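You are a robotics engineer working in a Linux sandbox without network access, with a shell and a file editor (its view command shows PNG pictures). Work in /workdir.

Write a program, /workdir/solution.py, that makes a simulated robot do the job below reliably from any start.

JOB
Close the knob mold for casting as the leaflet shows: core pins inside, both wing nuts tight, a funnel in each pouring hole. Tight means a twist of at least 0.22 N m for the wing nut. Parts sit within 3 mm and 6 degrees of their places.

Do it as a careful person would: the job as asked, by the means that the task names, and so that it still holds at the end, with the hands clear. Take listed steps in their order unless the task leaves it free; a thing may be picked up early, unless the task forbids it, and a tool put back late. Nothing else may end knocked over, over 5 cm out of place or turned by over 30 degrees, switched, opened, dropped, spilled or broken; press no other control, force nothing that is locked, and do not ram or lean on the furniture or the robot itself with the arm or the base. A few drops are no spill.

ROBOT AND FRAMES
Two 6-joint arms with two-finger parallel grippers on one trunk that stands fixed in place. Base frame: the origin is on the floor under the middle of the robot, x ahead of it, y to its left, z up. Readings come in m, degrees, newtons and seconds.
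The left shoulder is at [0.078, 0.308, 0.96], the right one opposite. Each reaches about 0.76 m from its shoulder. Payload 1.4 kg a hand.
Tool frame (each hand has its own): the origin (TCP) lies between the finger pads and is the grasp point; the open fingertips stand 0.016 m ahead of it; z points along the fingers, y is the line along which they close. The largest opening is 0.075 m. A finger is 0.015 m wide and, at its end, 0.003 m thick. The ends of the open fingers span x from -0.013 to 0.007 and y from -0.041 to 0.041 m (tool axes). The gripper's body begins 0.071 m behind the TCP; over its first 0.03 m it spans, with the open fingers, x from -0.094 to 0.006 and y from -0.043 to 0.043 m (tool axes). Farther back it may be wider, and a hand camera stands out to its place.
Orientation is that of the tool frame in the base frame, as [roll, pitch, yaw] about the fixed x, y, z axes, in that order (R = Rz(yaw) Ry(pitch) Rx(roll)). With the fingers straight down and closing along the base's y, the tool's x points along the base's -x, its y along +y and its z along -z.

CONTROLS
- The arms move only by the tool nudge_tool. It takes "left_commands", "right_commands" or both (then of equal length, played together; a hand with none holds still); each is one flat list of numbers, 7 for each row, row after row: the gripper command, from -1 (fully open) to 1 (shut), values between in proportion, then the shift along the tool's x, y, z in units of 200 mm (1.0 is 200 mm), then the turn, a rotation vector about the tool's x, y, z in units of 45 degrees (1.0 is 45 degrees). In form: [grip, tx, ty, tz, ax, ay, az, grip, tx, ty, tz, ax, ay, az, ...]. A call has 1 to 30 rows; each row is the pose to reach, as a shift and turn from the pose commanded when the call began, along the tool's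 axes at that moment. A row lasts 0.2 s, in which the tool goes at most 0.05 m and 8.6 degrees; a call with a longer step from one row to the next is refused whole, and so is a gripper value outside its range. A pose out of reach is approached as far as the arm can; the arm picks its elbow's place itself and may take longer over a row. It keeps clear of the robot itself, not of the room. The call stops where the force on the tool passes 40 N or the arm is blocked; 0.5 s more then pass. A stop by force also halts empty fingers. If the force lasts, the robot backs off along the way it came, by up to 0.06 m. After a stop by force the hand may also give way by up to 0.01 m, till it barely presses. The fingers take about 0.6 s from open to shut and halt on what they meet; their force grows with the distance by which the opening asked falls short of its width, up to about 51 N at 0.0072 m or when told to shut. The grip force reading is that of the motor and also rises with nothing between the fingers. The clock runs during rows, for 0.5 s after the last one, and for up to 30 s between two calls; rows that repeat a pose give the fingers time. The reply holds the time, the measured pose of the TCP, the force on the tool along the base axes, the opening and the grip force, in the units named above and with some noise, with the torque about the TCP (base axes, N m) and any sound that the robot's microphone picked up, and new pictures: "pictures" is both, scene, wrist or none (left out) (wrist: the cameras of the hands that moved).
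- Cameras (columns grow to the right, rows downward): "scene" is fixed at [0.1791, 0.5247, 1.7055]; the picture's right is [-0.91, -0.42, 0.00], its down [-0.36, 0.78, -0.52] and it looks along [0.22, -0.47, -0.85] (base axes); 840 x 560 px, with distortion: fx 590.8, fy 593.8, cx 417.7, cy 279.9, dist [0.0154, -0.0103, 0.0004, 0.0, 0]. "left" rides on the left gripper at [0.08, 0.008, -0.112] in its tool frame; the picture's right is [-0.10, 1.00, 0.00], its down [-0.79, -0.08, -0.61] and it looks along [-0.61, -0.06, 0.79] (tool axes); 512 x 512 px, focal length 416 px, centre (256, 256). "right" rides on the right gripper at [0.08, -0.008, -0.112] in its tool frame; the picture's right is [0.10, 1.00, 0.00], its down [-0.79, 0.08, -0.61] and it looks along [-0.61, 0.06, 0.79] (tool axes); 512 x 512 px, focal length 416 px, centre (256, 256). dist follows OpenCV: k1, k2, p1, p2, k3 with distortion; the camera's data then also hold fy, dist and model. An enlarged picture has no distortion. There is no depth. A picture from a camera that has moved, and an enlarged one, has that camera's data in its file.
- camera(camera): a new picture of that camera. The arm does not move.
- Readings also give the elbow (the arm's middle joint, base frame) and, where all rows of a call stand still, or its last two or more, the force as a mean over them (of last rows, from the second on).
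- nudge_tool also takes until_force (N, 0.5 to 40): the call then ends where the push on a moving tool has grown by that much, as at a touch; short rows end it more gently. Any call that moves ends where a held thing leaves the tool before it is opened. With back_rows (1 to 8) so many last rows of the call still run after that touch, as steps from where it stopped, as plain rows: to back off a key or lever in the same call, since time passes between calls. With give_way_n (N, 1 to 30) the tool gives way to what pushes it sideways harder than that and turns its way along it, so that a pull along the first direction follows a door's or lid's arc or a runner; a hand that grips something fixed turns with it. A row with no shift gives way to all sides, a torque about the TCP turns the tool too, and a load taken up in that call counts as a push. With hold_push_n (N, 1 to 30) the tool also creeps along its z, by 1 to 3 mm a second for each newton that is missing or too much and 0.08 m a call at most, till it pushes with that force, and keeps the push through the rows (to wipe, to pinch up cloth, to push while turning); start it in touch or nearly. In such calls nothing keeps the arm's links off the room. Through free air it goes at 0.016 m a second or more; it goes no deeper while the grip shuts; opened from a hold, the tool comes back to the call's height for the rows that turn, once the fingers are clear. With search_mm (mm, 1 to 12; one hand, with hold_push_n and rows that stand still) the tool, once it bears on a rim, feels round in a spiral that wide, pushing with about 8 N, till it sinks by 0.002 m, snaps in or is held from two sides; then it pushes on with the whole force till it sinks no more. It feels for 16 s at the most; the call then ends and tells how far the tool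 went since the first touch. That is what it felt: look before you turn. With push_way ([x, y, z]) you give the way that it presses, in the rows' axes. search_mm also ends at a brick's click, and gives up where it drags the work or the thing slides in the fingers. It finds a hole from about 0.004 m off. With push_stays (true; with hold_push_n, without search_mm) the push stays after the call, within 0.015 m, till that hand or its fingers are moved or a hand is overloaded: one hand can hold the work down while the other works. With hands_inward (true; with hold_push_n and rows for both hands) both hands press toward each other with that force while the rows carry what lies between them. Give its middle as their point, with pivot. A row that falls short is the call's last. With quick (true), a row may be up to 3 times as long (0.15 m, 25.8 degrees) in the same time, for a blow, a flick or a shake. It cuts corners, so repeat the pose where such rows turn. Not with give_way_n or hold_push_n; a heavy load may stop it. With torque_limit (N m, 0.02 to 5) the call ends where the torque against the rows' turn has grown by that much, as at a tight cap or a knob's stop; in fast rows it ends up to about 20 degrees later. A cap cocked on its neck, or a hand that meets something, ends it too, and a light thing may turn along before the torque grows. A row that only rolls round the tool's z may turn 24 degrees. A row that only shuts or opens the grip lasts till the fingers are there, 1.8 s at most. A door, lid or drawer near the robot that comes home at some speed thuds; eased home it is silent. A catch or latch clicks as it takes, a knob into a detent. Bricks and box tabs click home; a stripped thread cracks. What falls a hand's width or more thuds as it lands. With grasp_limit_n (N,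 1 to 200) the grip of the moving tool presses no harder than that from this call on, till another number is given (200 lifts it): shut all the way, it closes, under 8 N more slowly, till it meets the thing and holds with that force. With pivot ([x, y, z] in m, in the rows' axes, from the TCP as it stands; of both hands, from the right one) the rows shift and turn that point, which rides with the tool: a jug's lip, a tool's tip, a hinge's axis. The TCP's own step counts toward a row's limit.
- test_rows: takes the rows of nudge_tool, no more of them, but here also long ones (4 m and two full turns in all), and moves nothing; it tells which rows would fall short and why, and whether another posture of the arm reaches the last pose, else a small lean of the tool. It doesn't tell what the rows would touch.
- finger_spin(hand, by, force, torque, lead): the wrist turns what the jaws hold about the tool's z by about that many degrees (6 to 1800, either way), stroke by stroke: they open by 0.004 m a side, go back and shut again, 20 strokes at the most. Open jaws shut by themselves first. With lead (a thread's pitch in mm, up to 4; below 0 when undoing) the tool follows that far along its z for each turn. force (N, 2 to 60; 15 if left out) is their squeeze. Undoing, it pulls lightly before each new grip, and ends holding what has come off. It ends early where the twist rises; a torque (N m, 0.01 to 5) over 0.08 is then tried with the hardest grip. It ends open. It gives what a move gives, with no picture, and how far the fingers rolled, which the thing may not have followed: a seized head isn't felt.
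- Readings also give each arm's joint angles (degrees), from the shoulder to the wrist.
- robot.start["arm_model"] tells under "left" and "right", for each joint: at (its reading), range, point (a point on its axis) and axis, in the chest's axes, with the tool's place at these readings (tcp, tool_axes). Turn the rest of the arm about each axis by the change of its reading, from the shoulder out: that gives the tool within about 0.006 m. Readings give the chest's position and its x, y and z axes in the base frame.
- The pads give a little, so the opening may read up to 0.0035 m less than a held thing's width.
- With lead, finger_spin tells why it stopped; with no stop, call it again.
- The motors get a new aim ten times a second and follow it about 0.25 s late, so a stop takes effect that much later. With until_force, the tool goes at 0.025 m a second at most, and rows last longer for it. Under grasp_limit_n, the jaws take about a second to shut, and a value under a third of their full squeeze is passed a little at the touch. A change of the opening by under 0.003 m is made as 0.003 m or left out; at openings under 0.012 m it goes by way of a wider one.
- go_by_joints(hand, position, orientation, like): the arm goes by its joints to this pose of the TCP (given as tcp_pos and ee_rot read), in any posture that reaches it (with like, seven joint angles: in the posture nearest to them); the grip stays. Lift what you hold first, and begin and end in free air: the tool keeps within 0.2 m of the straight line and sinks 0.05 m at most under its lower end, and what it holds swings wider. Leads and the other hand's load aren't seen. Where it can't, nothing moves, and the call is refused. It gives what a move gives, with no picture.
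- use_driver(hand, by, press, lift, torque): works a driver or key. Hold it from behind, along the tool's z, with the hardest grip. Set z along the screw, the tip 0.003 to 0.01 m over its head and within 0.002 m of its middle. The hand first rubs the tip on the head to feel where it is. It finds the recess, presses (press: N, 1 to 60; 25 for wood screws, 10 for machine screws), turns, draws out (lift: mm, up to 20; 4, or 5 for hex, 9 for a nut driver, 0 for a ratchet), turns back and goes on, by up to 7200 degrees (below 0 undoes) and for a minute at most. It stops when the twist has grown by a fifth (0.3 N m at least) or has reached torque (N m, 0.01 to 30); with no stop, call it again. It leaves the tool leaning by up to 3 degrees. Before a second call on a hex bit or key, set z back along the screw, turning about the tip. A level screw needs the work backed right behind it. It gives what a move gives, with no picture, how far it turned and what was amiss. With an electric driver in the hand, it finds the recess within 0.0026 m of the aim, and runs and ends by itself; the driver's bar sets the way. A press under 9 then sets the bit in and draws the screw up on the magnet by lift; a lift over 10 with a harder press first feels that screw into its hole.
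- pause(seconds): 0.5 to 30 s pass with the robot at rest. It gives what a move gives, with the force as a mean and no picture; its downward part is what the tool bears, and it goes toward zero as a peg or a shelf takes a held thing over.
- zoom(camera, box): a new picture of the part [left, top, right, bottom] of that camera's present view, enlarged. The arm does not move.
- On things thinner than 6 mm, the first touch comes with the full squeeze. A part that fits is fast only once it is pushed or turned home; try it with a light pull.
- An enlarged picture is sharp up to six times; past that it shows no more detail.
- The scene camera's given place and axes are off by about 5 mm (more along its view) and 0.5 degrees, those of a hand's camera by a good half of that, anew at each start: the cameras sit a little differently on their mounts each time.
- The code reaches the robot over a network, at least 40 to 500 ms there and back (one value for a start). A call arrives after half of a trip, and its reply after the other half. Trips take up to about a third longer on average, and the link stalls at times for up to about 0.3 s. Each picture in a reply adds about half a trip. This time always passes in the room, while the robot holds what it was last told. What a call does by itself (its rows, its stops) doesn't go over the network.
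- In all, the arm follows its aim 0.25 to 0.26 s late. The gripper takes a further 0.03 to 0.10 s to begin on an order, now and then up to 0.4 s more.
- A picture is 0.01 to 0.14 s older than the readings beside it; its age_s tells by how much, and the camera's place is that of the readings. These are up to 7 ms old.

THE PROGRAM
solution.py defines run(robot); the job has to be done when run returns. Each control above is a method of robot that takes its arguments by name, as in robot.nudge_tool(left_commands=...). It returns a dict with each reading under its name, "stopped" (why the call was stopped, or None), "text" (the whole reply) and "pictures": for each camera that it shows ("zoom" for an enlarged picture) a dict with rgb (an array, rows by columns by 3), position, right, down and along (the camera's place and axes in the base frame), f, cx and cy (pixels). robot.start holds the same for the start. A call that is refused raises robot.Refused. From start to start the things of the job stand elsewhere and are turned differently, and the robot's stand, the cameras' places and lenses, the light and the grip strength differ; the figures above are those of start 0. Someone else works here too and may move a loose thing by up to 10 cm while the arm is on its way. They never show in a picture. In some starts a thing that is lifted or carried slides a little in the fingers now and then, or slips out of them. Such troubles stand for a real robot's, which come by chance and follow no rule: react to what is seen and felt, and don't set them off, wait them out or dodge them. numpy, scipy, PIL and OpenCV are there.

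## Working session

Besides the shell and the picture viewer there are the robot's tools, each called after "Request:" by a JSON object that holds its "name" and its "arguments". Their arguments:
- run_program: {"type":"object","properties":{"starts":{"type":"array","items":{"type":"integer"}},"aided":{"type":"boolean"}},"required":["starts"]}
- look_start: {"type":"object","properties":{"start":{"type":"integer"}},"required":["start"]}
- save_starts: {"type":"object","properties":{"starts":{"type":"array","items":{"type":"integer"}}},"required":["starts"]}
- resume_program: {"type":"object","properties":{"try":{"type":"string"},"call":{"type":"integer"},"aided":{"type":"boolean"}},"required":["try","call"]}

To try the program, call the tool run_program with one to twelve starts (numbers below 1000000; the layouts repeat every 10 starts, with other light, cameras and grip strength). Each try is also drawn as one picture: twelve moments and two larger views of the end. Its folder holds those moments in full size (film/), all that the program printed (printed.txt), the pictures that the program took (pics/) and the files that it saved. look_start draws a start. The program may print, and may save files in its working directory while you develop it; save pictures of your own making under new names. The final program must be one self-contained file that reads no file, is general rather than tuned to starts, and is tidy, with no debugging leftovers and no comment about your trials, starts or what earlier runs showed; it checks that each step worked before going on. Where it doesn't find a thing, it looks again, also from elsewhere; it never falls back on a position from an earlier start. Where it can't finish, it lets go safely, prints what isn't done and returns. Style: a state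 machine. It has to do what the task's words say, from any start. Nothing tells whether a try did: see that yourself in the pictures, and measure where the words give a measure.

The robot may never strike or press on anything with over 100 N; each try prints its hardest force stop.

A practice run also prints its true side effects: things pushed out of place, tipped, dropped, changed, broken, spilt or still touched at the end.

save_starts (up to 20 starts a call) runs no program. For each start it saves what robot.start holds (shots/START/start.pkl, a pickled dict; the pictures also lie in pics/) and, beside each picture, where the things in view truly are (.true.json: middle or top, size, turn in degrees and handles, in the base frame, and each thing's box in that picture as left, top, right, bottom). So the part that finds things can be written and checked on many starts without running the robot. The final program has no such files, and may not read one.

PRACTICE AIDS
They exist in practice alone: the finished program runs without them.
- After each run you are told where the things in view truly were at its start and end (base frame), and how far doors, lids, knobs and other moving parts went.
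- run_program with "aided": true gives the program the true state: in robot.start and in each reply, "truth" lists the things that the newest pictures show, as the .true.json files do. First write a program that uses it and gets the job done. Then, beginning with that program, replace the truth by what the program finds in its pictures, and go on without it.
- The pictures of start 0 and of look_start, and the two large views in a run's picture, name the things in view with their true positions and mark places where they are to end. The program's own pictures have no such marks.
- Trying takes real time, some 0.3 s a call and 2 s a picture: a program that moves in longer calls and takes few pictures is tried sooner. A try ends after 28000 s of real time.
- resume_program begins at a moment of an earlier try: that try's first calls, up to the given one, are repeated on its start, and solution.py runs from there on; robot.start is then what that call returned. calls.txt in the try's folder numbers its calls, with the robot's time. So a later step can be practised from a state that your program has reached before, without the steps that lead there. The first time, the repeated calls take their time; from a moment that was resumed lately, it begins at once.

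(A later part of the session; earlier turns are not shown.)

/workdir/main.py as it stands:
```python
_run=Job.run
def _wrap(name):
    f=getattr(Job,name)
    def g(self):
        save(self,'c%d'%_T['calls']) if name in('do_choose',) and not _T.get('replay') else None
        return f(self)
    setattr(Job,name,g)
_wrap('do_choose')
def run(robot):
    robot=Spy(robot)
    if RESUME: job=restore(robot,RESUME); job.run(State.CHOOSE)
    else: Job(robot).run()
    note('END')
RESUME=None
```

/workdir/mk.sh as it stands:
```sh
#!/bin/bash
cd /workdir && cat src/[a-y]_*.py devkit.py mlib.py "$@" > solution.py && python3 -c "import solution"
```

```bash
cd /workdir && cat src/l_find.py src/p_nuts.py
```

```text
# ---------------------------------------------------------------- finding the parts

def peaks(merit, least, apart, most):
    """The pixels of the highest peaks of a map."""
    merit, found = merit.copy(), []
    while len(found) < most and merit.max() > least:
        v, u = np.unravel_index(merit.argmax(), merit.shape)
        found.append(np.array([u, v], float))
        cv2.circle(merit, (int(u), int(v)), int(apart), 0, -1)
    return found


def recognise(view, kind, poses, radius, own=None):
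    """The best fit of a resting part that has about one of the poses."""
    fits = []
    for _, T in search_pose(view, kind.shape, poses, radius, own, keep=3):
        slant = 2 if not kind.small else 0.7 if kind.round and abs(T[2, 2]) > 0.97 else 8
        fits.append(fit_pose([view], kind.shape, T, spread((20, 20, 2 if kind.small else 4), (slant, slant, 10)), 4 * MM, own))
    return best_of(fits)


def share_seen(view, kind, fit):
    return fit.count and fit.count / len(kind.shape.contour(apply(inv(fit.pose), view.pose[:3, 3]))[0])


def colour_share(view, kind, T, colour):
    """How much of a part's body shows the colour of a kind."""
    points = apply(T, np.vstack([hull.centre + share * (hull.corners - hull.centre) for hull in kind.shape.hulls
                                 for share in (0.2, 0.4, 0.6)]))
    return colour.tinted(view.sample(view.project(points)[None])).mean()


def likely(view, kind, T):
    """Whether the colours agree: the halves have one outline, and a cavity has the circles of a pin."""
    note('   colour', kind.name, colour_share(view, kind, T, PINK if kind.small else kind))
    return colour_share(view, kind, T, PINK) < 0.6 if kind.small else colour_share(view, kind, T, kind) > 0.3


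class Finder(Cell):
    """Searches the board and the table round it."""

    AREA = (0.215, 0.39)

    def survey(self):
        """Look over the board: where it lies, where the leaflet stands and where the large parts are."""
        views, relief = [], self.relief()
        relief.floor(0.84)
        for x, y in ((-1, -3), (1, -3), (1, -1), (-1, -1), (-1, 1), (1, 1), (1, 3), (-1, 3)):
            arm = self.overlook(apply(self.board.pose, (0.09 * x, 0.09 * y, 0)), relief)
            if arm:
                views.append(self.screen(arm.picture()))
        self.study(views)

    def study(self, views):
        fit = fit_pose(views, BOARD.shape, self.board.pose, spread((10, 10, 1), (0.2, 0.2, 2)), 12 * MM)
        if fit.support > 0.4:
            self.place_board(fit.pose)
        self.find_leaflet(views)
        self.find_blocks(views)

    def find_leaflet(self, views):
        """The leaflet's lower edge is the line at which the table's colour gives way to pale paper."""
        table = self.board.pose @ shift(z=TABLE_Z - MAT_Z)
        grid = np.stack(np.mgrid[0.12:0.32:0.002, -0.4:0.4:0.005, :1], -1)[:, :, 0]
        points, steps = apply(table, grid), []
        for view in views:
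            colour = cv2.cvtColor(view.sample(view.project(points)), cv2.COLOR_RGB2HSV)[..., 1]
            seen = view.shows(points.reshape(-1, 3)).reshape(colour.shape) & (grid[..., 0] > 0.168)
            steps.append(np.where(seen & np.roll(seen, 4, 0), np.roll(colour, 4, 0) - colour, 0))
        step = np.sum(steps, 0) / np.maximum(np.count_nonzero(steps, 0), 1)
        x, y, yaw = np.mgrid[0.176:0.27:0.002, -0.15:0.151:0.01, -12:12.1:1].reshape(3, -1, 1)
        along = np.linspace(-0.21, 0.21, 43)
        merit = ndimage.map_coordinates(step, [(x + 0.004 - along * np.sin(yaw * DEG) - 0.12) / 0.002,
                                               (y + along * np.cos(yaw * DEG) + 0.4) / 0.005], order=1).mean(1)
        best = merit.argmax()
        note('leaflet', merit[best], x[best, 0], y[best, 0], yaw[best, 0])
        if merit[best] > 0.05:
            self.leaflet.pose = table @ shift(x[best, 0], y[best, 0]) @ turn(EZ, yaw[best, 0] * DEG)

    def unexplained(self, view, on_things=False):
        """The pixels that show the table's working area, or what lies on it, and nothing that is known."""
        pixels = np.stack(np.meshgrid(*(np.arange(2, n, 4) for n in view.size)), -1).reshape(-1, 2)
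        points = view.on_level(pixels, MAT_Z + 2 * MM)
        kept = view.screens
        view.screens = [screen for screen in kept if not on_things or not isinstance(screen[0], Thing)] \
            + [(t, t.shape, t.pose, 0.0) for t in (self.leaflet, self.board)[:1 if on_things else 2]]
        free = (np.abs(apply(inv(self.board.pose), points)[:, :2]) < self.AREA).all(1) & view.shows(points, border=0)
        view.screens = kept
        free = cv2.erode(np.uint8(free.reshape(view.size[::-1] // 4)), np.ones((5, 5), np.uint8))
        return cv2.resize(free, tuple(view.size), interpolation=cv2.INTER_NEAREST)

    def resting(self, kind, spot):
        """The poses that a part may have near a spot, its own seats among them."""
        seats = [self.base.pose @ seat for seat in self.free_seats(kind)] if kind is self.due() else []
        return kind.lying(spot) + [T @ twin for T in seats if norm((T[:3, 3] - spot)[:2]) < 0.025
                                   for twin in (PIN.twins[:12] if kind is NUT else [np.eye(4)])]

    def find_blocks(self, views, on_things=False):
        """Find the missing large parts by their colours and outlines."""
        relief = self.relief()
        for kind in (kind for kind in self.missing() if not kind.small):
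            leads = []
            for view in views:
                scale = view.scale(view.on_level(view.centre, MAT_Z))
                tinted = np.float32(kind.tinted(view.smooth) * self.unexplained(self.screen(view), on_things))
                merit = cv2.GaussianBlur(tinted, (0, 0), 0.02 * scale)
                leads += [(merit[int(v), int(u)], view, (u, v)) for u, v in peaks(merit, 0.3, 0.06 * scale, 3)]
            best = 0, None
            for _, view, pixel in sorted(leads, key=lambda lead: -lead[0]):
                fit = recognise(view, kind, self.resting(kind, relief.under(view, pixel)), 0.07 if kind is PLATE else 0.04)
                seen = share_seen(view, kind, fit)
                note('block', kind.name, fit.support, seen)
                if fit.support > kind.proof and seen > 0.45 and fit.support * seen > best[0] and likely(view, kind, fit.pose):
                    best = fit.support * seen, fit.pose
                if best[0] > 0.7:
                    break
            if best[0]:
                self.things.append(Thing(kind, best[1]))

    def hints(self, view, on_things=False):
        """Pixels round which unexplained edges run in many directions, as they do at a small part."""
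        size = 0.02 * view.scale(view.on_level(view.centre, MAT_Z))
        maps = np.maximum(view.edge_maps(1) - 0.2, 0) * self.unexplained(view, on_things)
        busy = np.sort([cv2.GaussianBlur(m, (0, 0), size / 3) for m in maps], axis=0)[:5].mean(0) * size
        return [(busy[int(v), int(u)], (u, v)) for u, v in peaks(busy, 0.15, 1.25 * size, 6)]

    def examine(self, arm, spot, merit=0):
        """See in an enlarged picture whether a missing small part lies at a spot."""
        view = self.screen(arm.picture(spot + 0.04 * np.array(list(product((-1, 1), (-1, 1), (0, 1))))))
        fits = {kind: recognise(view, kind, self.resting(kind, spot), 0.03 if kind is FUNNEL else 0.018) for kind in (FUNNEL, NUT, PIN) if kind in self.missing()}
        note('examine', (spot / MM).round().tolist(), merit, [(k.name[-3:], round(f.support, 2), f.count, round(share_seen(view, k, f), 1), round(tilt(f.pose) / DEG)) for k, f in fits.items()])
        trace('examine', view, [(k.shape, f.pose) for k, f in fits.items() if f.support > 0.5])
        for kind, fit in fits.items():
            found = Thing(kind, fit.pose)
            apart = all(norm(found.middle() - thing.middle()) > 0.018 for thing in self.things if thing.kind.small)
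            if fit.support > kind.proof and share_seen(view, kind, fit) > 0.5 and apart and likely(view, kind, fit.pose):
                self.things.append(found)
                return True
        return False

    def search(self, around=None, views=36):
        """Look for the missing parts, nearest a place first, and again from other sides."""
        spots = apply(self.board.pose, list(product(*(np.arange(0.015 - half, half, 0.02) for half in self.AREA), [0.01])))
        spots = spots[spots[:, 0] > STAND_X + 0.03]
        near = np.exp(-0.5 * (np.linalg.norm(spots[:, None] - spots, axis=-1) / 0.06) ** 2)
        weight = np.ones(len(spots)) if around is None else np.exp(-np.linalg.norm((spots - around)[:, :2], axis=1) / 0.08)
        looks, eyes = np.zeros(len(spots)), []
        for _ in range(views):
            if not self.missing():
                break
            relief = self.relief()
            aim = (near @ (weight * 0.05 ** looks)).argmax()
            target, again = spots[aim], looks[aim]
            looks += 0.3 * near[aim]
            arm = self.overlook(target, relief, avoid=[eye for at, eye in eyes if norm(at - target) < 0.08])
            if arm is None:
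                continue
            view = self.screen(arm.picture())
            trace('search', view, [])
            eyes.append((target, view.pose[:3, 3]))
            for on_things in (False, True)[:1 + (around is not None and norm((target - around)[:2]) < 0.1)]:
                self.find_blocks([view], on_things)
                for merit, pixel in self.hints(self.screen(view), on_things):
                    spot = relief.under(view, pixel)
                    at = np.linalg.norm((spots - spot)[:, :2], axis=1).argmin()
                    fresh = looks[at] < again + 1.1 and merit > 0.75 * 0.4 ** int(looks[at])
                    if fresh and any(kind.small for kind in self.missing()) \
                            and self.unexplained(self.screen(view), on_things)[int(pixel[1]), int(pixel[0])]:
                        if not self.examine(arm, spot, merit) and merit > 1.3 and looks[at] < 1:
                            weight[at] *= 400
            looks += view.shows(spots, border=25)

    def spot(self, arm, thing, radius):
        """Look at a resting thing from where the hand is, and note where it lies."""
        view = self.screen(arm.picture(thing.corners(radius)))
        kind, middle = thing.kind, thing.middle()
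        turns = [0] if kind.round and tilt(thing.pose) < 15 * DEG else (0, -5, 5, -10, 10)
        fit = recognise(view, kind, [shift(*middle) @ turn(EZ, angle * DEG) @ shift(*-middle) @ thing.pose for angle in turns], radius, thing)
        if fit.support < 0.8:
            floor = apply(thing.pose, kind.corners)[:, 2].min()
            fit = best_of([fit, recognise(view, kind, kind.lying((*middle[:2], floor)), radius, thing)])
        note('spot', kind.name, fit.support, fit.count, gap(fit.pose, thing.pose))
        trace('spot', view, [(kind.shape, fit.pose)])
        if fit.support > 0.5:
            thing.pose = fit.pose
        return fit.support > 0.5


# ---------------------------------------------------------------- turning the wing nuts

class Fitter(Bench):
    """Turns a nut with both fingertips, a little apart, against its wings: half a turn to a stroke."""

    ROLLS = np.arange(105, -106, -15)
    PITCH = 1.25 * MM
    LOWEST = PLATE.seats[0][2, 3] + PLATE_TOP * MM
    THREADED = NUT.seats[0][2, 3] - 3 * MM
    TWIST = 0.5         # N m; up to 0.2 of that is the friction of wrist and fingertips, and 0.22 counts as tight

    def circuit(self, arm, nut, height):
        """Poses for one stroke with the fingertips at a height, each leaning outward as far as the arm needs; None if it can't."""
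        centre = apply(self.base.pose, (*nut.seat[:2, 3], height))
        out = unit((centre - arm.chain.foot) * (1, 1, 0))
        poses = np.array([[shift(*centre) @ turn(np.cross(out, EZ), lean * DEG) @ tool_turn(heading(out) / DEG + roll)
                           @ shift(3 * MM, 0, -15 * MM) for lean in range(0, 37, 2)] for roll in self.ROLLS])
        room = np.minimum(arm.room(poses), arm.room(raised(poses, 0.02)) + 2 * DEG) / DEG
        cost = np.where(room > 4, np.maximum(9 - room, 0) + 1.2 * np.arange(poses.shape[1]), np.inf)
        return poses[np.arange(len(poses)), cost.argmin(1)] if np.isfinite(cost).any(1).all() else None

    def visit(self, nut):
        """Bring the better placed hand over a nut, and measure the nut's height and the way its wings point."""
        options = [(arm, self.circuit(arm, nut, nut.seat[2, 3] + 8 * MM)) for arm in self.arms]
        options = [(arm, poses) for arm, poses in options if poses is not None]
        if not options:
            raise Setback('a wing nut is out of reach')
        arm, poses = min(options, key=lambda option: norm(nut.pose[:2, 3] - option[0].chain.foot[:2])
                         - 0.05 * (option[0] in self.working))
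        arm.grip = 1 - 2 * 0.026 / 0.075
        self.travel(arm, raised(poses[len(poses) // 2], 0.03))
        self.spot_nut(arm, nut)
        return arm

    def spot_nut(self, arm, nut):
        """Measure a nut on its stud; returns how far it has been screwed on since it was last seen, within half a turn."""
        views = [arm.picture()]
        if not self.spot_mold(views, 0.02):
            raise Setback('the mold is not where it was')
        views.append(arm.picture(nut.corners(14 * MM)))
        self.spot_mold(views, 0, 1)
        found = search_pose(views[1], NUT.shape, [nut.pose @ turn(EZ, a * DEG) for a in range(0, 180, 8)], 4 * MM, nut, keep=3)
        fit = best_of(fit_pose(views[1:], NUT.shape, T, spread((1, 1, 1), (1, 1, 8)), 2.5 * MM, nut) for _, T in found)
        on_base = inv(self.base.pose) @ fit.pose
        ray = on_base[:3, 3] - apply(inv(self.base.pose), views[1].pose[:3, 3])
        height = on_base[2, 3] + ray[2] * np.dot(nut.seat[:2, 3] - on_base[:2, 3], ray[:2]) / max(ray[:2] @ ray[:2], 1e-3)
        note('nut', fit.support, (on_base[:3, 3] / MM).round(1).tolist(), height / MM, heading(on_base[:3, 0]) / DEG)
        trace('nut', views[1], [(NUT.shape, fit.pose), (self.mold(), self.base.pose)])
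        if fit.support < 0.45:
            if nut.seat[2, 3] > self.THREADED:
                self.lose(nut)
            raise Setback('a wing nut is not to be seen on its stud')
        turned = wrap(heading(nut.seat[:3, 0]) - heading(on_base[:3, 0]), np.pi)
        nut.seat = frame(flat(on_base)[:3, :3], (*nut.seat[:2, 3], np.clip(height, self.LOWEST, NUT.seats[0][2, 3])))
        nut.pose = self.base.pose @ nut.seat
        return turned

    def engage(self, arm, nut, height):
        """Set the fingertips down behind the wings. Returns the poses of this stroke."""
        poses = self.circuit(arm, nut, height)
        behind = [(heading(T[:3, 1]) - heading(nut.pose[:3, 0])) % np.pi for T in poses]
        poses = poses[next(i for i, angle in enumerate(behind) if 70 * DEG < angle < 112 * DEG):]
        self.travel(arm, raised(poses[0], nut.seat[2, 3] + 0.03 - height))
        arm.glide(poses[0], 12 * MM)
        return poses

    def run_down(self, arm, nut, strokes):
        """Turn a free-running nut by so many strokes. Tells whether it has met resistance."""
        height = nut.seat[2, 3] + 8 * MM
        poses = self.engage(arm, nut, height)
        for count in range(1, strokes + 1):
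            stopped = arm.play(arm.lead(arm.joints(poses[1:])), free=False, quick=True, torque_limit=0.2)
            note('stroke', count, arm.value('wrist_torque').tolist(), stopped)
            if stopped or count == strokes:
                break
            last, poses = poses[-1], self.circuit(arm, nut, height - count * self.PITCH / 2)
            back = [last @ turn(EZ, -15 * DEG), *raised(poses[-2::-2], 0.023), raised(poses[0], 0.023)]
            arm.play(arm.lead(arm.joints(np.array(back))), quick=True)
            arm.glide(poses[0], 12 * MM)
        self.disengage(arm)
        return bool(stopped)

    def tighten(self, arm, nut):
        """One stroke in small steps, with the fingertips bearing on the plate: that closes the mold and keeps it
        from sliding. Tells whether the nut came to withstand the twist."""
        poses = self.engage(arm, nut, self.LOWEST + 3 * MM)
        arm.set_opening(0.021)
        path = [moved(a, gap(b, a) * i / 8) for a, b in zip(poses, poses[1:]) for i in range(8)] + [poses[-1]]
        at, tight, log = 0, False, []
        while at < len(path) and not tight:
            arm.bear(path[at], 18)
            twist, spread_by = arm.value('wrist_torque')[2], arm.value('finger_force')
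            strayed = norm(apply(inv(path[at]) @ arm.pose(), (0, 0, 0.015))[:2])
            log.append('%.2f/%.0f/%.0f/%.0f' % (twist, spread_by, arm.value('ft_force')[2], strayed / MM))
            tight = twist > self.TWIST + 0.1 or twist > self.TWIST and spread_by > 9
            if strayed > 8 * MM and twist < 0.3:
                log.append('C')
                arm.play(arm.lead([arm.joints(raised(path[max(at - 4, 0)], MM))]), free=False)
            at += 4 if twist < 0.22 and spread_by < 4 else 2 if twist < 0.33 else 1
        note('twists', *log, gap(arm.pose(), path[min(at, len(path) - 1)]))
        self.disengage(arm)
        return tight

    @staticmethod
    def disengage(arm):
        """Take the fingers off the wings and lift them clear."""
        eased = arm.pose() @ turn(EZ, -18 * DEG)
        for _ in range(3):
            if not arm.play(arm.lead(arm.joints(np.array([eased, raised(eased, 0.015), raised(eased, 0.035)]))), free=False):
                break
```

```bash
cd /workdir && cat src/n_bench.py
```

```text
# ---------------------------------------------------------------- handling the parts

def upright(kind, T, goal):
    """The pose at a goal that is turned least from T, among those that look the same."""
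    if kind.round or kind is NUT:
        return frame(aligning(T[:3, 2], goal[:3, 2]) @ T[:3, :3], goal[:3, 3])
    return min(goal @ kind.twins, key=lambda G: norm(gap(G, T)[3:]))


class Insertion:
    """The steps by which a held part is put into its seat."""

    STUD = stud_shape()

    def __init__(self, bench, leg):
        self.bench, self.arm, self.turned = bench, leg.arm, leg.end
        self.kind = leg.arm.load[0].kind
        self.seat = min(bench.free_seats(self.kind), key=lambda S: norm(gap(bench.base.pose @ S, leg.end)[:2]))
        self.entry, self.tries = self.kind.entry, 0
        self.sides = self.arm.sides(self.tool(self.entry))

    def place(self, height):
        return upright(self.kind, self.turned, self.bench.base.pose @ self.seat) @ shift(z=height)

    def tool(self, height):
        return self.place(height) @ inv(self.arm.load[1])

    def miss(self):
        return gap(self.arm.pose() @ self.arm.load[1], self.place(0))

    def survey(self):
        """See the seat past the held part, from near by."""
        bench, arm, T = self.bench, self.arm, self.tool(self.entry)
        if self.kind.small:
            there = raised(T, 32 * MM)
        else:
            rise = MAT_Z + 0.125 - self.place(self.entry)[2, 3]
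            there = max((shift(*(T[:3, 1] * side + rise * EZ)) @ T for side in (-0.05, 0.05)), key=arm.room)
        bench.travel(arm, raised(there, 0.012))
        arm.stroke(there, self.sides, 12 * MM)
        bench.look(arm, True)
        if self.kind is NUT:
            self.spot_stud()
        if min(arm.room(self.tool(0)), arm.room(self.tool(self.entry + 20 * MM))) < 0:
            raise Setback(f'the {self.kind.name} has turned in the fingers')
        if not self.kind.small:
            bench.travel(arm, self.tool(self.entry + 25 * MM))
        arm.droop_gain[:] = 0.8

    def spot_stud(self):
        """The plate has play on the studs, so the stud itself is measured."""
        bench = self.bench
        foot = bench.base.pose @ shift(*self.seat[:2, 3])
        view = bench.screen(self.arm.picture(apply(foot, [(x, x, 0.083 + z) for x in (-0.02, 0.02) for z in (-0.02, 0.02)])), bench.base)
        fit = best_of(fit_pose([view], self.STUD, foot @ shift(x, y), spread((1, 1, 0.01), 0.01), MM, None, foot)
                      for x, y in product((-0.7 * MM, 0, 0.7 * MM), repeat=2))
        note('stud', fit.support, fit.count, gap(fit.pose, foot))
        trace('stud', view, [(self.STUD, fit.pose), (bench.mold(), bench.base.pose)])
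        if fit.support > 0.5 and norm(gap(fit.pose, foot)[:2]) < 2 * MM:
            self.seat = shift(*(inv(bench.base.pose) @ fit.pose)[:2, 3], self.seat[2, 3])

    def gauge(self, gain):
        """A small part that bears on the rim tells how far from the camera it is held."""
        arm = self.arm
        thing, hold = arm.load
        ray = unit(thing.pose[:3, 3] - (arm.pose() @ arm.mount)[:3, 3])
        deeper = gain * np.clip(self.miss()[2] - self.entry, -4 * MM, 4 * MM) / -ray[2]
        arm.load = thing, inv(arm.pose()) @ shift(*(deeper * ray)) @ arm.pose() @ hold

    def touch_rim(self):
        self.arm.stroke(self.tool(self.entry - 5 * MM) @ shift(y=5 * MM), self.sides, 25 * MM, free=False)
        self.bench.look(self.arm)
        note('gauge', self.miss(), self.arm.value('ft_force').tolist())
        self.gauge(1.0)

    def hover(self, most):
        """Come down to just over the entry, till that repeats well."""
        for count in range(most):
            self.arm.stroke(self.tool(self.entry + 3 * MM), self.sides)
            self.bench.look(self.arm)
            note('hover', self.miss())
            if norm(self.miss()[:2]) < (0.9 if count else 0.5) * MM:
                break

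    def enter(self):
        """Lower the part into its guide, with each try a little farther off the aim. Tells whether it is in."""
        arm = self.arm
        aim, inside = self.entry - np.array((9, 4.2) if self.entry > 8 * MM else (6, 2.2)) * MM
        aside = 0.5 * MM * np.sqrt(max(self.tries - 1, 0)) * np.array([np.cos(2.4 * self.tries), np.sin(2.4 * self.tries)])
        self.tries += 1
        arm.stroke(shift(*aside) @ self.tool(aim), self.sides, self.entry + 20 * MM - aim, free=False)
        note('down', self.miss(), arm.value('ft_force').tolist())
        if self.miss()[2] > inside - 1.2 * MM:
            self.bench.look(arm)
            note('seen', self.miss())
        height = self.miss()[2]
        if height > inside + MM and self.kind.small:
            self.gauge(0.6)
        return height <= inside

    def press(self):
        """Push the part home; the plate is let go just short, with the fingertips clear of the half beneath it."""
        end = 3 * MM if self.kind is PLATE else -7 * MM
        self.arm.glide(shift(*self.miss()[:2]) @ self.tool(end), 5 * MM, free=False)
        note('seat', self.miss(), self.arm.value('ft_force').tolist())


class Bench(Finder):
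    """Taking parts up, carrying them and putting them in."""

    def __init__(self, robot):
        super().__init__(robot)
        self.grasped = []       # arm and pose of the tool for each grasp so far; they aren't liked a second time
        self.lost_at = None

    def lose(self, thing):
        self.things.remove(thing)
        self.lost_at = thing.middle()

    # -- planning

    def relief_ahead(self, thing, kinds):
        """The relief without a thing, as it will be once the parts of some kinds are in their seats."""
        return self.relief(thing, more=[Thing(kind, self.base.pose @ seat) for kind in kinds for seat in self.free_seats(kind)])

    def source(self, thing, relief):
        """The station at which a resting thing is taken up. A grasp that was tried before costs more."""
        station = Station(self.arms, relief, thing.kind.grasps, thing.kind.equals(raised(thing.pose, relief.lift(thing))))
        for arm, T in self.grasped:
            tools = station.tools[self.arms.index(arm)]
            alike = np.linalg.norm(tools[:, :3, :3] - T[:3, :3], axis=(1, 2)) < 0.25
            station.costs[self.arms.index(arm)] += 2 * (alike & (np.linalg.norm(tools[:, :3, 3] - T[:3, 3], axis=1) < 0.015))
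        return station

    def toil(self, thing, relief):
        """The cost of the best way to take a thing up."""
        return (self.source(thing, relief).costs + [grasp.cost for grasp in thing.kind.grasps]).min()

    def goal(self, kind, relief, grasps, slack=0.0):
        """The station at which a kind of part is let go in one of its seats."""
        poses = [self.base.pose @ seat @ twin for seat in self.free_seats(kind) for twin in (PIN if kind is NUT else kind).twins]
        station = Station(self.arms, relief, grasps, poses, slack=slack + {PLATE: 12, PIN: -1}.get(kind, 4) * MM)
        station.costs[:, [not grasp.final for grasp in grasps]] = np.inf
        return station

    def plan_taking(self, things):
        """The first leg for the handiest of some resting things, or None."""
        options = []
        for thing in things:
            now, later = self.relief(thing), self.relief_ahead(thing, PARTS[:PARTS.index(thing.kind)])
            source, goal = self.source(thing, now), self.goal(thing.kind, later, thing.kind.grasps)
            costs = source.costs + [grasp.cost for grasp in thing.kind.grasps]
            if np.isfinite(costs.min()):
                options.append((min((costs + goal.costs).min(), costs.min() + 20), thing, now.lift(thing), later, source, goal))
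        for _, thing, lift, relief, source, goal in sorted(options, key=lambda option: option[0]):
            kind = thing.kind
            leg = plan_carry(self.arms, relief, kind, kind.grasps, source.costs, goal, kind is self.due())
            if leg:
                note('plan', kind.name, leg.arm.hand, leg.cost, leg.final, 'w', leg.grasp.width, 'lean put', 180 - tilt(leg.end @ leg.grasp.pose) / DEG, 'part tilt', tilt(leg.end) / DEG)
                leg.thing = thing
                leg.start = raised(source.parts[self.arms.index(leg.arm), kind.grasps.index(leg.grasp)], -lift)
                return leg
        return None

    def plan_onward(self, leg):
        """A leg toward the seat for a thing as it truly sits in the fingers, or None."""
        (thing, hold), relief = leg.arm.load, self.relief()
        grasps = [*thing.kind.grasps, Grasp(inv(hold), leg.grasp.width, leg.grasp.opening)]
        outset = np.full((2, len(grasps)), np.inf)
        outset[self.arms.index(leg.arm), -1] = 0
        return plan_carry(self.arms, relief, thing.kind, grasps, outset, self.goal(thing.kind, relief, grasps, 1.5 * MM), True)

    # -- taking up and letting go

    def approach(self, leg):
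        """Go over a thing and look at it. Returns where to close the fingers, or None if the plan no longer fits."""
        arm, thing, pose, kind = leg.arm, leg.thing, leg.start, leg.thing.kind
        arm.grip = 1 - 2 * leg.grasp.opening / 0.075
        self.travel(arm, raised(pose @ leg.grasp.pose, 0.05))
        if not self.spot(arm, thing, 0.02):
            self.lose(thing)
            raise Setback(f'the {kind.name} is not where it was')
        now = min(kind.equals(thing.pose), key=lambda P: norm(gap(P, pose)[3:]))
        if kind.round and tilt(thing.pose) < 25 * DEG:
            now = upright(kind, pose, thing.pose)
        change = gap(now @ shift(*kind.middle), pose @ shift(*kind.middle))
        note('approach', change, 'lean', 180 - tilt(now @ leg.grasp.pose) / DEG)
        if norm(change[:2]) > 12 * MM or norm(change[3:]) > 10 * DEG or arm.room(now @ leg.grasp.pose) < DEG:
            return None
        thing.pose = now if kind.round else min(thing.pose @ kind.twins, key=lambda P: norm(gap(P, now)[3:]))
        T = now @ leg.grasp.pose
        relief = self.relief(thing)
        spare = relief.gaps(raised(T, relief.lift(thing))[None], gripper_points(leg.grasp.opening))[0, 0]
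        return raised(T, -2.5 * MM) if spare < 3 * MM else T        # a grasp this low is surest with the tips touching down

    def take(self, leg, T):
        arm, thing = leg.arm, leg.thing
        self.grasped.append((arm, T))
        arm.glide(raised(T, 0.03))
        if not arm.reach(T, 1.5 * MM, 2) and norm(gap(arm.pose(), T)[:3]) > 4.5 * MM:
            note('short', gap(arm.pose(), T))
            raise Setback(f'the fingers did not get to the {thing.kind.name}')
        arm.set_opening(0)
        note('closed', arm.opening(), arm.value('finger_force'), gap(arm.pose(), T))
        if not leg.grasp.holds(arm.opening()):
            arm.set_opening(max(leg.grasp.opening, arm.opening() + 6 * MM))
            raise Setback(f'the fingers missed the {thing.kind.name}')
        hold = inv(arm.pose()) @ thing.pose
        hold[1, 3] -= (inv(arm.pose()) @ T)[1, 3]
        arm.load = thing, hold
        arm.droop_gain[:] = 0.8
        arm.glide(raised(arm.pose(), 0.05))
        thing.pose = arm.pose() @ hold
        if leg.grasp.rough:
            return
        view = self.screen(arm.picture(thing.corners(8 * MM)))
        seen = self.spot_load(arm, view, True)
        trace('load', view, [(thing.shape, thing.pose)])
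        if not seen:
            raise Setback(f'the {thing.kind.name} sits oddly in the fingers')

    def release(self, arm, opening):
        thing, hold = arm.load
        thing.pose, thing.shape, arm.load = arm.pose() @ hold, thing.kind.shape, None
        arm.play([arm.read()], free=False)
        arm.set_opening(opening)
        arm.droop_gain[:] = 0.8
        arm.glide(raised(arm.pose(), 0.045))

    def put_down(self, leg, planned):
        """Set the held thing on the mat, to be taken up anew. Where it has slid in the fingers and the arm
        can't make up for that, the tool keeps to its planned pose."""
        arm = leg.arm
        (thing, hold), relief = arm.load, self.relief()
        floor, exact = apply(leg.end, thing.kind.corners)[:, 2].min(), leg.end @ inv(hold)
        for share in np.linspace(0, 1, 5):
            T = moved(exact, share * gap(planned, exact))
            T = raised(T, floor - apply(T @ hold, thing.kind.corners)[:, 2].min())
            if np.isfinite(strain(arm, T, leg.grasp.opening) + relief.crowding(raised(T, 3 * MM)[None], leg.grasp.opening)):
                break
        self.travel(arm, raised(T, 0.03))
        arm.glide(raised(T, 0.008))
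        arm.glide(raised(T, -0.004), 4 * MM, free=False)
        note('relay', share, gap(arm.pose(), T), arm.value('ft_force').tolist())
        self.release(arm, leg.grasp.opening)
        if tilt(thing.pose) < 40 * DEG:
            thing.pose = frame(levelled(thing.pose)[:3, :3], (*thing.pose[:2, 3], floor))
        if not self.spot(arm, thing, 0.02):
            self.lose(thing)

    def put_back(self, leg):
        """Set the held thing down where it was taken up."""
        self.put_down(Leg(leg.arm, leg.grasp, leg.start, False, 0), self.grasped[-1][1])

    def push(self, thing):
        """Shove a thing that can't be taken where it lies. Tells whether there was a way to do so."""
        plan = plan_push(self.arms, self.relief(thing), self.relief(), thing)
        if plan is None:
            return False
        arm, first, last = plan
        arm.grip = 1.0
        self.travel(arm, raised(first, 0.05))
        before = thing.middle()
        note('push', thing.kind.name, arm.hand, (before / MM).round().tolist(), gap(last, first), 180 - tilt(first) / DEG)
        if not self.spot(arm, thing, 0.02):
            self.lose(thing)
        elif norm((thing.middle() - before)[:2]) < 10 * MM:
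            first, last = (shift(*(thing.middle() - before)[:2]) @ T for T in (first, last))
            arm.glide(raised(first, 0.02))
            arm.reach(first, 1.5 * MM, 2)
            arm.glide(last, 6 * MM, free=False)
            arm.glide(shift(*(8 * MM * unit(gap(first, last)[:3]))) @ arm.pose(), 6 * MM)
            arm.glide(raised(arm.pose(), 0.05))
            thing.pose = shift(*(gap(last, first)[:2] * 0.7)) @ thing.pose
            self.lose(thing)
        return True

    # -- putting in

    def look(self, arm, afresh=False):
        """Measure the held thing and the mold in the same pictures."""
        thing, hold = arm.load
        thing.pose = arm.pose() @ hold
        views = [self.screen(arm.picture())]
        if thing.kind.small:
            views.append(self.screen(arm.picture(thing.corners(14 * MM))))
        if not self.spot_load(arm, views[-1]):
            raise Setback(f'the {thing.kind.name} sits oddly in the fingers')
        seen = not afresh and self.spot_mold(views, 0, 1) or self.spot_mold(views, 0.015)
        trace('look', views[-1], [(thing.shape, thing.pose), (self.mold(), self.base.pose)])
        if not seen and (afresh or thing.kind.small):
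            raise Setback('the mold is not where it was')
        return views[-1]

    def insert(self, leg):
        """Bring the held thing over its seat, lower it into its guide and press it home. Returns that seat."""
        job = Insertion(self, leg)
        for attempt in range(4):
            job.survey()
            if job.kind is NUT and not attempt:
                job.touch_rim()
            for hovers in (3, 1, 1, 1):
                job.hover(hovers)
                if job.enter():
                    job.press()
                    self.release(leg.arm, leg.grasp.opening)
                    return inv(self.base.pose) @ job.place(0)
            leg.arm.glide(raised(leg.arm.pose(), 0.02), 8 * MM)
        raise Setback(f'the {job.kind.name} does not go in')

    def check_seat(self, thing, seat, arm=None):
        """Look at a thing that was let go at a seat, and note it as seated if it is. The hand that let go of a small
        one may judge alone; otherwise it takes views from two sides."""
        kind, views, eyes = thing.kind, [], []
        thing.seat, thing.pose = None, self.base.pose @ seat
        fit, sits = best_of([]), False
        for count in range(int(arm is None or not kind.small), 4):
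            if count:
                arm = self.overlook(thing.middle(), self.relief(), 0.24, eyes)
            fresh = [arm.picture()] + ([arm.picture(thing.corners(0.02))] if kind.small else [])
            eyes.append(fresh[0].pose[:3, 3])
            before = self.base.pose
            if not self.spot_mold(fresh, 0.015):
                continue
            place = thing.pose = self.base.pose @ seat
            for view in views:
                view.carry(self.base.pose @ inv(before))
            views.append(self.screen(fresh[-1]))
            starts = [place] + [T for view in views for _, T in search_pose(view, kind.shape, [place], 6 * MM, thing, level=False)]
            prior = spread((1, 1, 2), 3) if kind.small and len(views) == 1 else spread(3, 3)
            fit = best_of(fit_pose(views, kind.shape, T, prior, 3 * MM, thing, place) for T in starts)
            off = inv(place) @ fit.pose
            note('PLACED', kind.name, len(views), fit.support, fit.count, gap(off, np.eye(4)))
            trace('placed', views[-1], [(kind.shape, fit.pose), (self.mold(), self.base.pose)])
            sits = norm(off[:2, 3]) < 3.5 * MM and off[2, 3] < 2.5 * MM and tilt(off) < (6 if kind.small else 1.5) * DEG
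            if sits and fit.support > 0.6 and (kind.small or len(views) > 1):
                break
        if fit.support < 0.5 or not likely(views[-1], kind, fit.pose):
            self.lose(thing)
            raise Setback(f'the {kind.name} did not stay in its place')
        if not sits:
            thing.pose = fit.pose
            raise Setback(f'the {kind.name} does not sit right')
        thing.seat = seat if kind.small else seat @ flat(off)
        thing.pose = self.base.pose @ thing.seat
```

```bash
cd /workdir && cat src/q_job.py devkit.py mlib.py lg.sh lgs.sh
```

```text
# ---------------------------------------------------------------- the job

class State(Enum):
    CALIBRATE = auto()      # find the clamp base, and learn from it where the arms and cameras truly are
    SURVEY = auto()         # measure the board, the leaflet and the large parts
    SEARCH = auto()         # look for the parts that are missing
    CHOOSE = auto()         # decide what the leaflet, or a mishap, asks for next
    PUSH = auto()           # shove a part that can't be taken where it lies
    TAKE = auto()           # take up the chosen part
    RELAY = auto()          # set it on the mat, for a better grasp or for the other hand
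    INSERT = auto()         # put it into its seat and see that it sits there
    SCREW = auto()          # run a wing nut down its stud
    TIGHTEN = auto()        # tighten both wing nuts in turn
    AUDIT = auto()          # look at the mold afresh
    RECOVER = auto()        # after a setback, get the hands free and clear
    FINISH = auto()         # park the arms and report
    END = auto()


class Job(Fitter):
    """The state machine: each state has a method that does its work and returns the next state."""

    MOST_SETBACKS, MOST_ROUNDS = 24, 110

    def __init__(self, robot):
        super().__init__(robot)
        self.leg = self.stuck = None
        self.cleared = set()                    # loose parts that the growing mold won't hem in
        self.failed = self.trouble = None       # the state that met the last setback, and what that was
        self.setbacks = self.rounds = 0
        self.run_in = set()                     # nuts that are down at the plate
        self.tight = self.doubted = self.audited = False

    def run(self, state=State.CALIBRATE):
        while state is not State.END:
            try:
                note('>>', state.name)
                state = getattr(self, 'do_' + state.name.lower())()
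            except (Setback, self.robot.Refused) as setback:
                note('SETBACK', state.name, setback)
                self.setbacks += 1
                self.trouble = str(setback)
                if state is not State.RECOVER:
                    self.failed = state
                state = State.RECOVER if self.setbacks < self.MOST_SETBACKS else State.FINISH

    def loose(self, *kinds):
        return [thing for thing in self.things if thing.kind in kinds and thing.seat is None]

    def do_calibrate(self):
        if not any(self.find_base(x, y) for x, y in ((0.43, 0.1), (0.5, 0.0), (0.38, 0.2), (0.38, -0.1), (0.52, 0.2))):
            raise Setback('the clamp base is not to be found')
        if not all(self.learn(arm) for arm in self.arms):
            raise Setback('the clamp base is not seen well enough')
        self.place_board(self.base.pose @ turn(EZ, np.pi / 2))
        return State.SURVEY

    def do_survey(self):
        self.survey()
        return State.SEARCH

    def do_search(self):
        around, self.lost_at = self.lost_at, None
        if around is not None and self.on_mold(around, 0.05):
            self.doubted = True
            self.find_mold()
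        self.search(around)
        note('found', [(t.kind.name[-4:], *(t.middle() / MM).round().astype(int).tolist(), round(tilt(t.pose) / DEG)) for t in self.loose(*PARTS)])
        kind = self.due()
        if kind and not self.loose(kind):
            self.setbacks += self.MOST_SETBACKS // 4
            raise Setback(f'a {kind.name} is not to be found')
        for thing in self.loose(kind):
            for seat in self.free_seats(kind):
                off = inv(self.base.pose @ seat) @ thing.pose
                if norm(off[:2, 3]) < 4 * MM and abs(off[2, 3]) < 8 * MM and tilt(off) < 8 * DEG:
                    thing.seat = seat @ flat(off) if kind is NUT else seat
        return State.CHOOSE

    def do_choose(self):
        self.rounds += 1
        kind = self.due()
        strays = [thing for thing in self.loose(*PARTS) if self.on_mold(thing.middle())]
        if self.rounds > self.MOST_ROUNDS:
            return State.FINISH
        if self.lost_at is not None or kind and not self.loose(kind):
            return State.SEARCH
        if not strays:
            if self.doubted:
                return State.AUDIT
            if set(self.seated(NUT)) - self.run_in:
                return State.SCREW
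            if kind in (FUNNEL, None) and not self.tight:
                return State.TIGHTEN
            if kind is None:
                return State.FINISH if self.audited else State.AUDIT
        wanted = strays or self.hemmed_in() or self.loose(kind)
        self.leg = self.plan_taking(wanted) or self.plan_taking(self.blocking(wanted))
        self.stuck = wanted[0]
        return State.TAKE if self.leg else State.PUSH

    def hemmed_in(self):
        """A part, if there is one, that is better moved now, since the mold will stand in the way when its turn comes."""
        for thing in self.loose(*PARTS[PARTS.index(self.due()) + 1:]) if not self.seated(TEAL) else ():
            if thing not in self.cleared:
                later = self.toil(thing, self.relief_ahead(thing, PARTS[:PARTS.index(thing.kind) + thing.kind.small]))
                if thing.kind.small and later > 4.5 and later >= self.toil(thing, self.relief(thing)) + 2:
                    return [thing]
                self.cleared.add(thing)
        return []

    def blocking(self, wanted):
        """The loose parts without which one of those wanted could be taken."""
        return [other for other in self.loose(*PARTS) if other not in wanted and any(
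            norm(other.middle() - thing.middle()) < 0.15 
            and self.toil(thing, self.relief(thing, other)) < self.toil(thing, self.relief(thing))
            for thing in wanted)]

    def do_push(self):
        thing = self.stuck
        if not self.push(thing):
            self.cleared.add(thing)
            if thing.kind is self.due() or self.on_mold(thing.middle()):
                self.lose(thing)
                raise Setback(f'there is no way to take the {thing.kind.name}')
        return State.CHOOSE

    def do_take(self):
        leg = self.leg
        self.audited = False
        T = self.approach(leg)
        if T is None:
            return State.CHOOSE
        self.take(leg, T)
        if not leg.final:
            return State.RELAY
        onward = self.plan_onward(leg)
        if onward is None:
            raise Setback(f'there is no way on with the {leg.thing.kind.name}')
        leg.end, leg.grasp = onward.end, onward.grasp
        return State.INSERT if onward.final else State.RELAY

    def do_relay(self):
        self.put_down(self.leg, self.leg.end @ self.leg.grasp.pose)
        return State.CHOOSE

    def do_insert(self):
        self.check_seat(self.leg.thing, self.insert(self.leg), self.leg.arm)
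        return State.CHOOSE

    def do_screw(self):
        nut = next(nut for nut in self.seated(NUT) if nut not in self.run_in)
        arm = self.visit(nut)
        for _ in range(5):
            strokes = int((nut.seat[2, 3] - self.LOWEST - 0.8 * MM) / (self.PITCH / 2))
            met = strokes < 1
            if not met:
                met = self.run_down(arm, nut, min(strokes, 6))
                self.spot_nut(arm, nut)
            if met and nut.seat[2, 3] < self.THREADED:
                self.run_in.add(nut)
                return State.CHOOSE
        if nut.seat[2, 3] > self.THREADED + 1.5 * MM:
            nut.seat = None
        raise Setback('a wing nut does not run down its stud')

    def do_tighten(self):
        """Each nut eases as the other one is turned, so they take turns till neither gives any more."""
        nuts, held = self.seated(NUT), False
        for count in range(40):
            nut = nuts[count % 2]
            arm = self.visit(nut)
            holds = self.tighten(arm, nut)
            turned = self.spot_nut(arm, nut)
            note('tighten', arm.hand, holds, turned / DEG)
            if held and holds and abs(turned) < 8 * DEG:
                self.tight = True
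                return State.CHOOSE
            held = holds
        raise Setback('the wing nuts do not get tight')

    def do_audit(self):
        """Check the uppermost parts in the mold: these are the ones that a mishap can have shifted."""
        self.find_mold()
        for thing in next((things for things in map(self.seated, PARTS[::-1]) if things), []):
            if thing.kind is NUT:
                self.visit(thing)
            else:
                self.check_seat(thing, thing.seat)
        self.doubted, self.audited = False, True
        return State.CHOOSE

    def do_recover(self):
        for arm in self.arms:
            if arm.load:
                arm.set_opening(0)
                if arm.opening() < 2 * MM:
                    (thing, hold), arm.load = arm.load, None
                    thing.pose, thing.shape = arm.pose() @ hold, thing.kind.shape
                    self.lose(thing)
            if arm.pose()[2, 3] < MAT_Z + 0.125:
                arm.glide(raised(arm.pose(), 0.045))
            if arm.load:
                self.put_back(self.leg)
        self.doubted |= self.failed in (State.INSERT, State.SCREW, State.TIGHTEN)
        return self.failed if self.failed in (State.CALIBRATE, State.SURVEY) else State.CHOOSE

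    def do_finish(self):
        for arm in sorted(self.arms, key=lambda arm: arm not in self.working):
            for step in (lambda: arm.load and self.put_back(self.leg), lambda: self.park(arm)):
                try:
                    step()
                except (Setback, self.robot.Refused) as setback:
                    self.trouble, arm.load = str(setback), None
        undone = [f'{len(self.free_seats(kind))} x {kind.name} not in place' for kind in PARTS if self.free_seats(kind)]
        undone += [] if self.tight else ['wing nuts not tight']
        if undone:
            print(f'Not done: {", ".join(undone)}. Last trouble: {self.trouble}.')
        else:
            print('The mold is closed: core pins inside, both wing nuts tight, a funnel in each pouring hole.')
        return State.END


# ---- development only
import pickle
from PIL import Image
np.set_printoptions(precision=2, suppress=True, linewidth=200)
_T = {'n': 0, 'robot': None, 'calls': 0, 'clock': 0}
def _f(w):
    if isinstance(w, np.ndarray) and w.shape == (6,) and np.abs(w).max() < 3.2 and np.abs(w[:3]).max() < 0.12: return str(np.r_[w[:3] / MM, w[3:] / DEG].round(1))
    if isinstance(w, (float, np.floating)): return '%.3g' % w
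    return str(w)
def note(*words):
    with open('log.txt', 'a') as f: f.write('[%d %.0fs] ' % (_T['calls'], _T['clock']) + ' '.join(' '.join(_f(w) for w in words).split()).replace('[ ', '[') + '\n')
def trace(tag, view, items):
    img = view.rgb.copy()
    for k, (shape, T) in enumerate(items):
        keep = view.screens; view.screens = [s for s in keep if not isinstance(s[0], Thing)]
        W = apply(T, view.visible(shape, T)[0]); view.screens = keep
        for u, v in view.project(W): cv2.circle(img, (int(u * 16), int(v * 16)), 13, [(255, 0, 0), (0, 255, 0), (255, 255, 0), (0, 0, 255), (255, 0, 255), (0, 255, 255)][k % 6], -1, cv2.LINE_AA, 4)
    _T['n'] += 1
    Image.fromarray(img).save('t%04d_%03d_%s.jpg' % (_T['calls'], _T['n'], tag), quality=88)
class Spy:
    def __init__(s, robot): s.r = robot; s.start = robot.start; s.Refused = robot.Refused; s.truth = robot.start.get('truth'); _T['robot'] = s; record('start', {}, robot.start)
    def __getattr__(s, name):
        def call(**k):
            r = getattr(s.r, name)(**k); _T['calls'] += 1; _T['clock'] = r.get('clock', _T['clock']); s.last = r
            if r.get('truth'): s.truth = r['truth']
            record(name, k, r)
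            extra = [l for l in r['text'].split('\n') if not any(l.startswith(p) for p in ('clock', 'left_', 'right_', 'chest', 'head pan', 'left joints', 'right joints', 'stops so far'))] if name not in ('camera', 'zoom') else []
            if r.get('stopped') or extra: note('   <%s>' % name, {a: b for a, b in k.items() if 'commands' not in a}, ' / '.join(extra)[:300])
            return r
        return call
KN = {'pink mold half': PINK, 'teal mold half': TEAL, 'clamp plate': PLATE, 'core pin': PIN, 'small funnel': FUNNEL, 'wing nut': NUT, 'clamp base': BASE}
def thing_of(e):
    k = KN[e['name']]; T = turn(EZ, e['yaw'] * DEG) @ turn(EX, e['tilt'] * DEG); T[:3, 3] = np.array(e['centre']) - T[:3, :3] @ k.middle; return Thing(k, T)
def from_truth(cell, L):
    b = [e for e in L if 'base' in e['name']][0]['centre']
    cell.board = Thing(BOARD, shift(b[0] + 0.01, b[1], MAT_Z))
    cell.things = [thing_of(e) for e in L if e['name'] in KN] + [cell.board, Thing(LEAFLET, shift(b[0] + 0.22, b[1], TABLE_Z))]
    cell.base = [t for t in cell.things if t.kind is BASE][0]; cell.base.pose[2, 3] = MAT_Z
def truth_of(name):
    return [(np.array(e['centre']) / MM).round(1).tolist() + [e.get('yaw'), e.get('tilt')] for e in _T['robot'].truth if name in e['name']]
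def saved_layout():
    import os, re
    return pickle.load(open('/workdir/layouts.pkl', 'rb'))[int(re.search(r'start(\d+)', os.getcwd()).group(1)) % 10]
def record(name, k, r):
    if _T.get('replay'): return
    r = dict(r); r['pictures'] = {c: {**p, 'rgb': cv2.imencode('.png', np.ascontiguousarray(p['rgb']), [cv2.IMWRITE_PNG_COMPRESSION, 1])[1]} for c, p in (r.get('pictures') or {}).items()}
    with open('tape.pkl', 'ab') as f: pickle.dump((name, k, r), f)
def save(cell,tag):
    st={'arms':[{k:v for k,v in a.__dict__.items() if k in('errors','mount','aim','friction','droop','droop_gain','grip')} for a in cell.arms],
        'load':[(cell.things.index(a.load[0]),a.load[1]) if a.load else None for a in cell.arms],'working':[a in cell.working for a in cell.arms],
        'things':[(t.kind.name,t.pose,t.seat) for t in cell.things],'calls':_T['calls'],'start':{k:v for k,v in cell.robot.start.items()} if not _T.get('saved') else None,
        'job':{k:v for k,v in cell.__dict__.items() if k in('lost_at','tight','doubted','audited','setbacks','rounds')},'run_in':[cell.things.index(t) for t in cell.run_in],
        'grasped':[(cell.arms.index(a),T) for a,T in cell.grasped]}
    if st['start']: pickle.dump(st['start'],open('state_start.pkl','wb')); _T['saved']=True
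    st['start']=None; pickle.dump(st,open(f'state_{tag}.pkl','wb'))
def restore(robot,path):
    import os
    st=pickle.load(open(path,'rb')); now=robot.start; robot.start=st['start'] or pickle.load(open(os.path.dirname(path)+'/state_start.pkl','rb')); cell=Job(robot); cell.things=[]
    K={k.name:k for k in (PINK,TEAL,PLATE,PIN,FUNNEL,NUT,BASE,BOARD,LEAFLET)}
    for n,p,s in st['things']: t=Thing(K[n],p); t.seat=s; cell.things.append(t)
    cell.base=[t for t in cell.things if t.kind is BASE][0]; cell.board=[t for t in cell.things if t.kind is BOARD][0]
    cell.leaflet=[t for t in cell.things if t.kind is LEAFLET][0]
    for a,d,l in zip(cell.arms,st['arms'],st['load']): a.__dict__.update(d); a.reply=now; a.load=(cell.things[l[0]],l[1]) if l else None
    cell.working={a for a,w in zip(cell.arms,st['working']) if w}; _T['calls']=st['calls']
    cell.__dict__.update(st.get('job',{})); cell.run_in={cell.things[i] for i in st.get('run_in',[])}; cell.grasped=[(cell.arms[i],T) for i,T in st.get('grasped',[])]
    return cell
#!/bin/bash
# last run's log
d=$(ls -d /workdir/runs/* | tail -${2:-1} | head -1); echo $d; cut -c1-${1:-230} $d/log.txt
#!/bin/bash
# logs of the last batch: lgs.sh grep-pattern [width]
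n=$(ls /workdir/runs | tail -1 | cut -c1-3); for d in /workdir/runs/${n}_*; do echo "== $(basename $d)"; grep -E "$1" $d/log.txt | cut -c1-${2:-200}; done
```

```bash
cd /workdir && ./mk.sh main.py && cp -r src src_046 && df -h . | tail -1 && du -sh runs
```

```text
/dev/vda        252G  5.9G   76G   8% /
4.4G	runs
```

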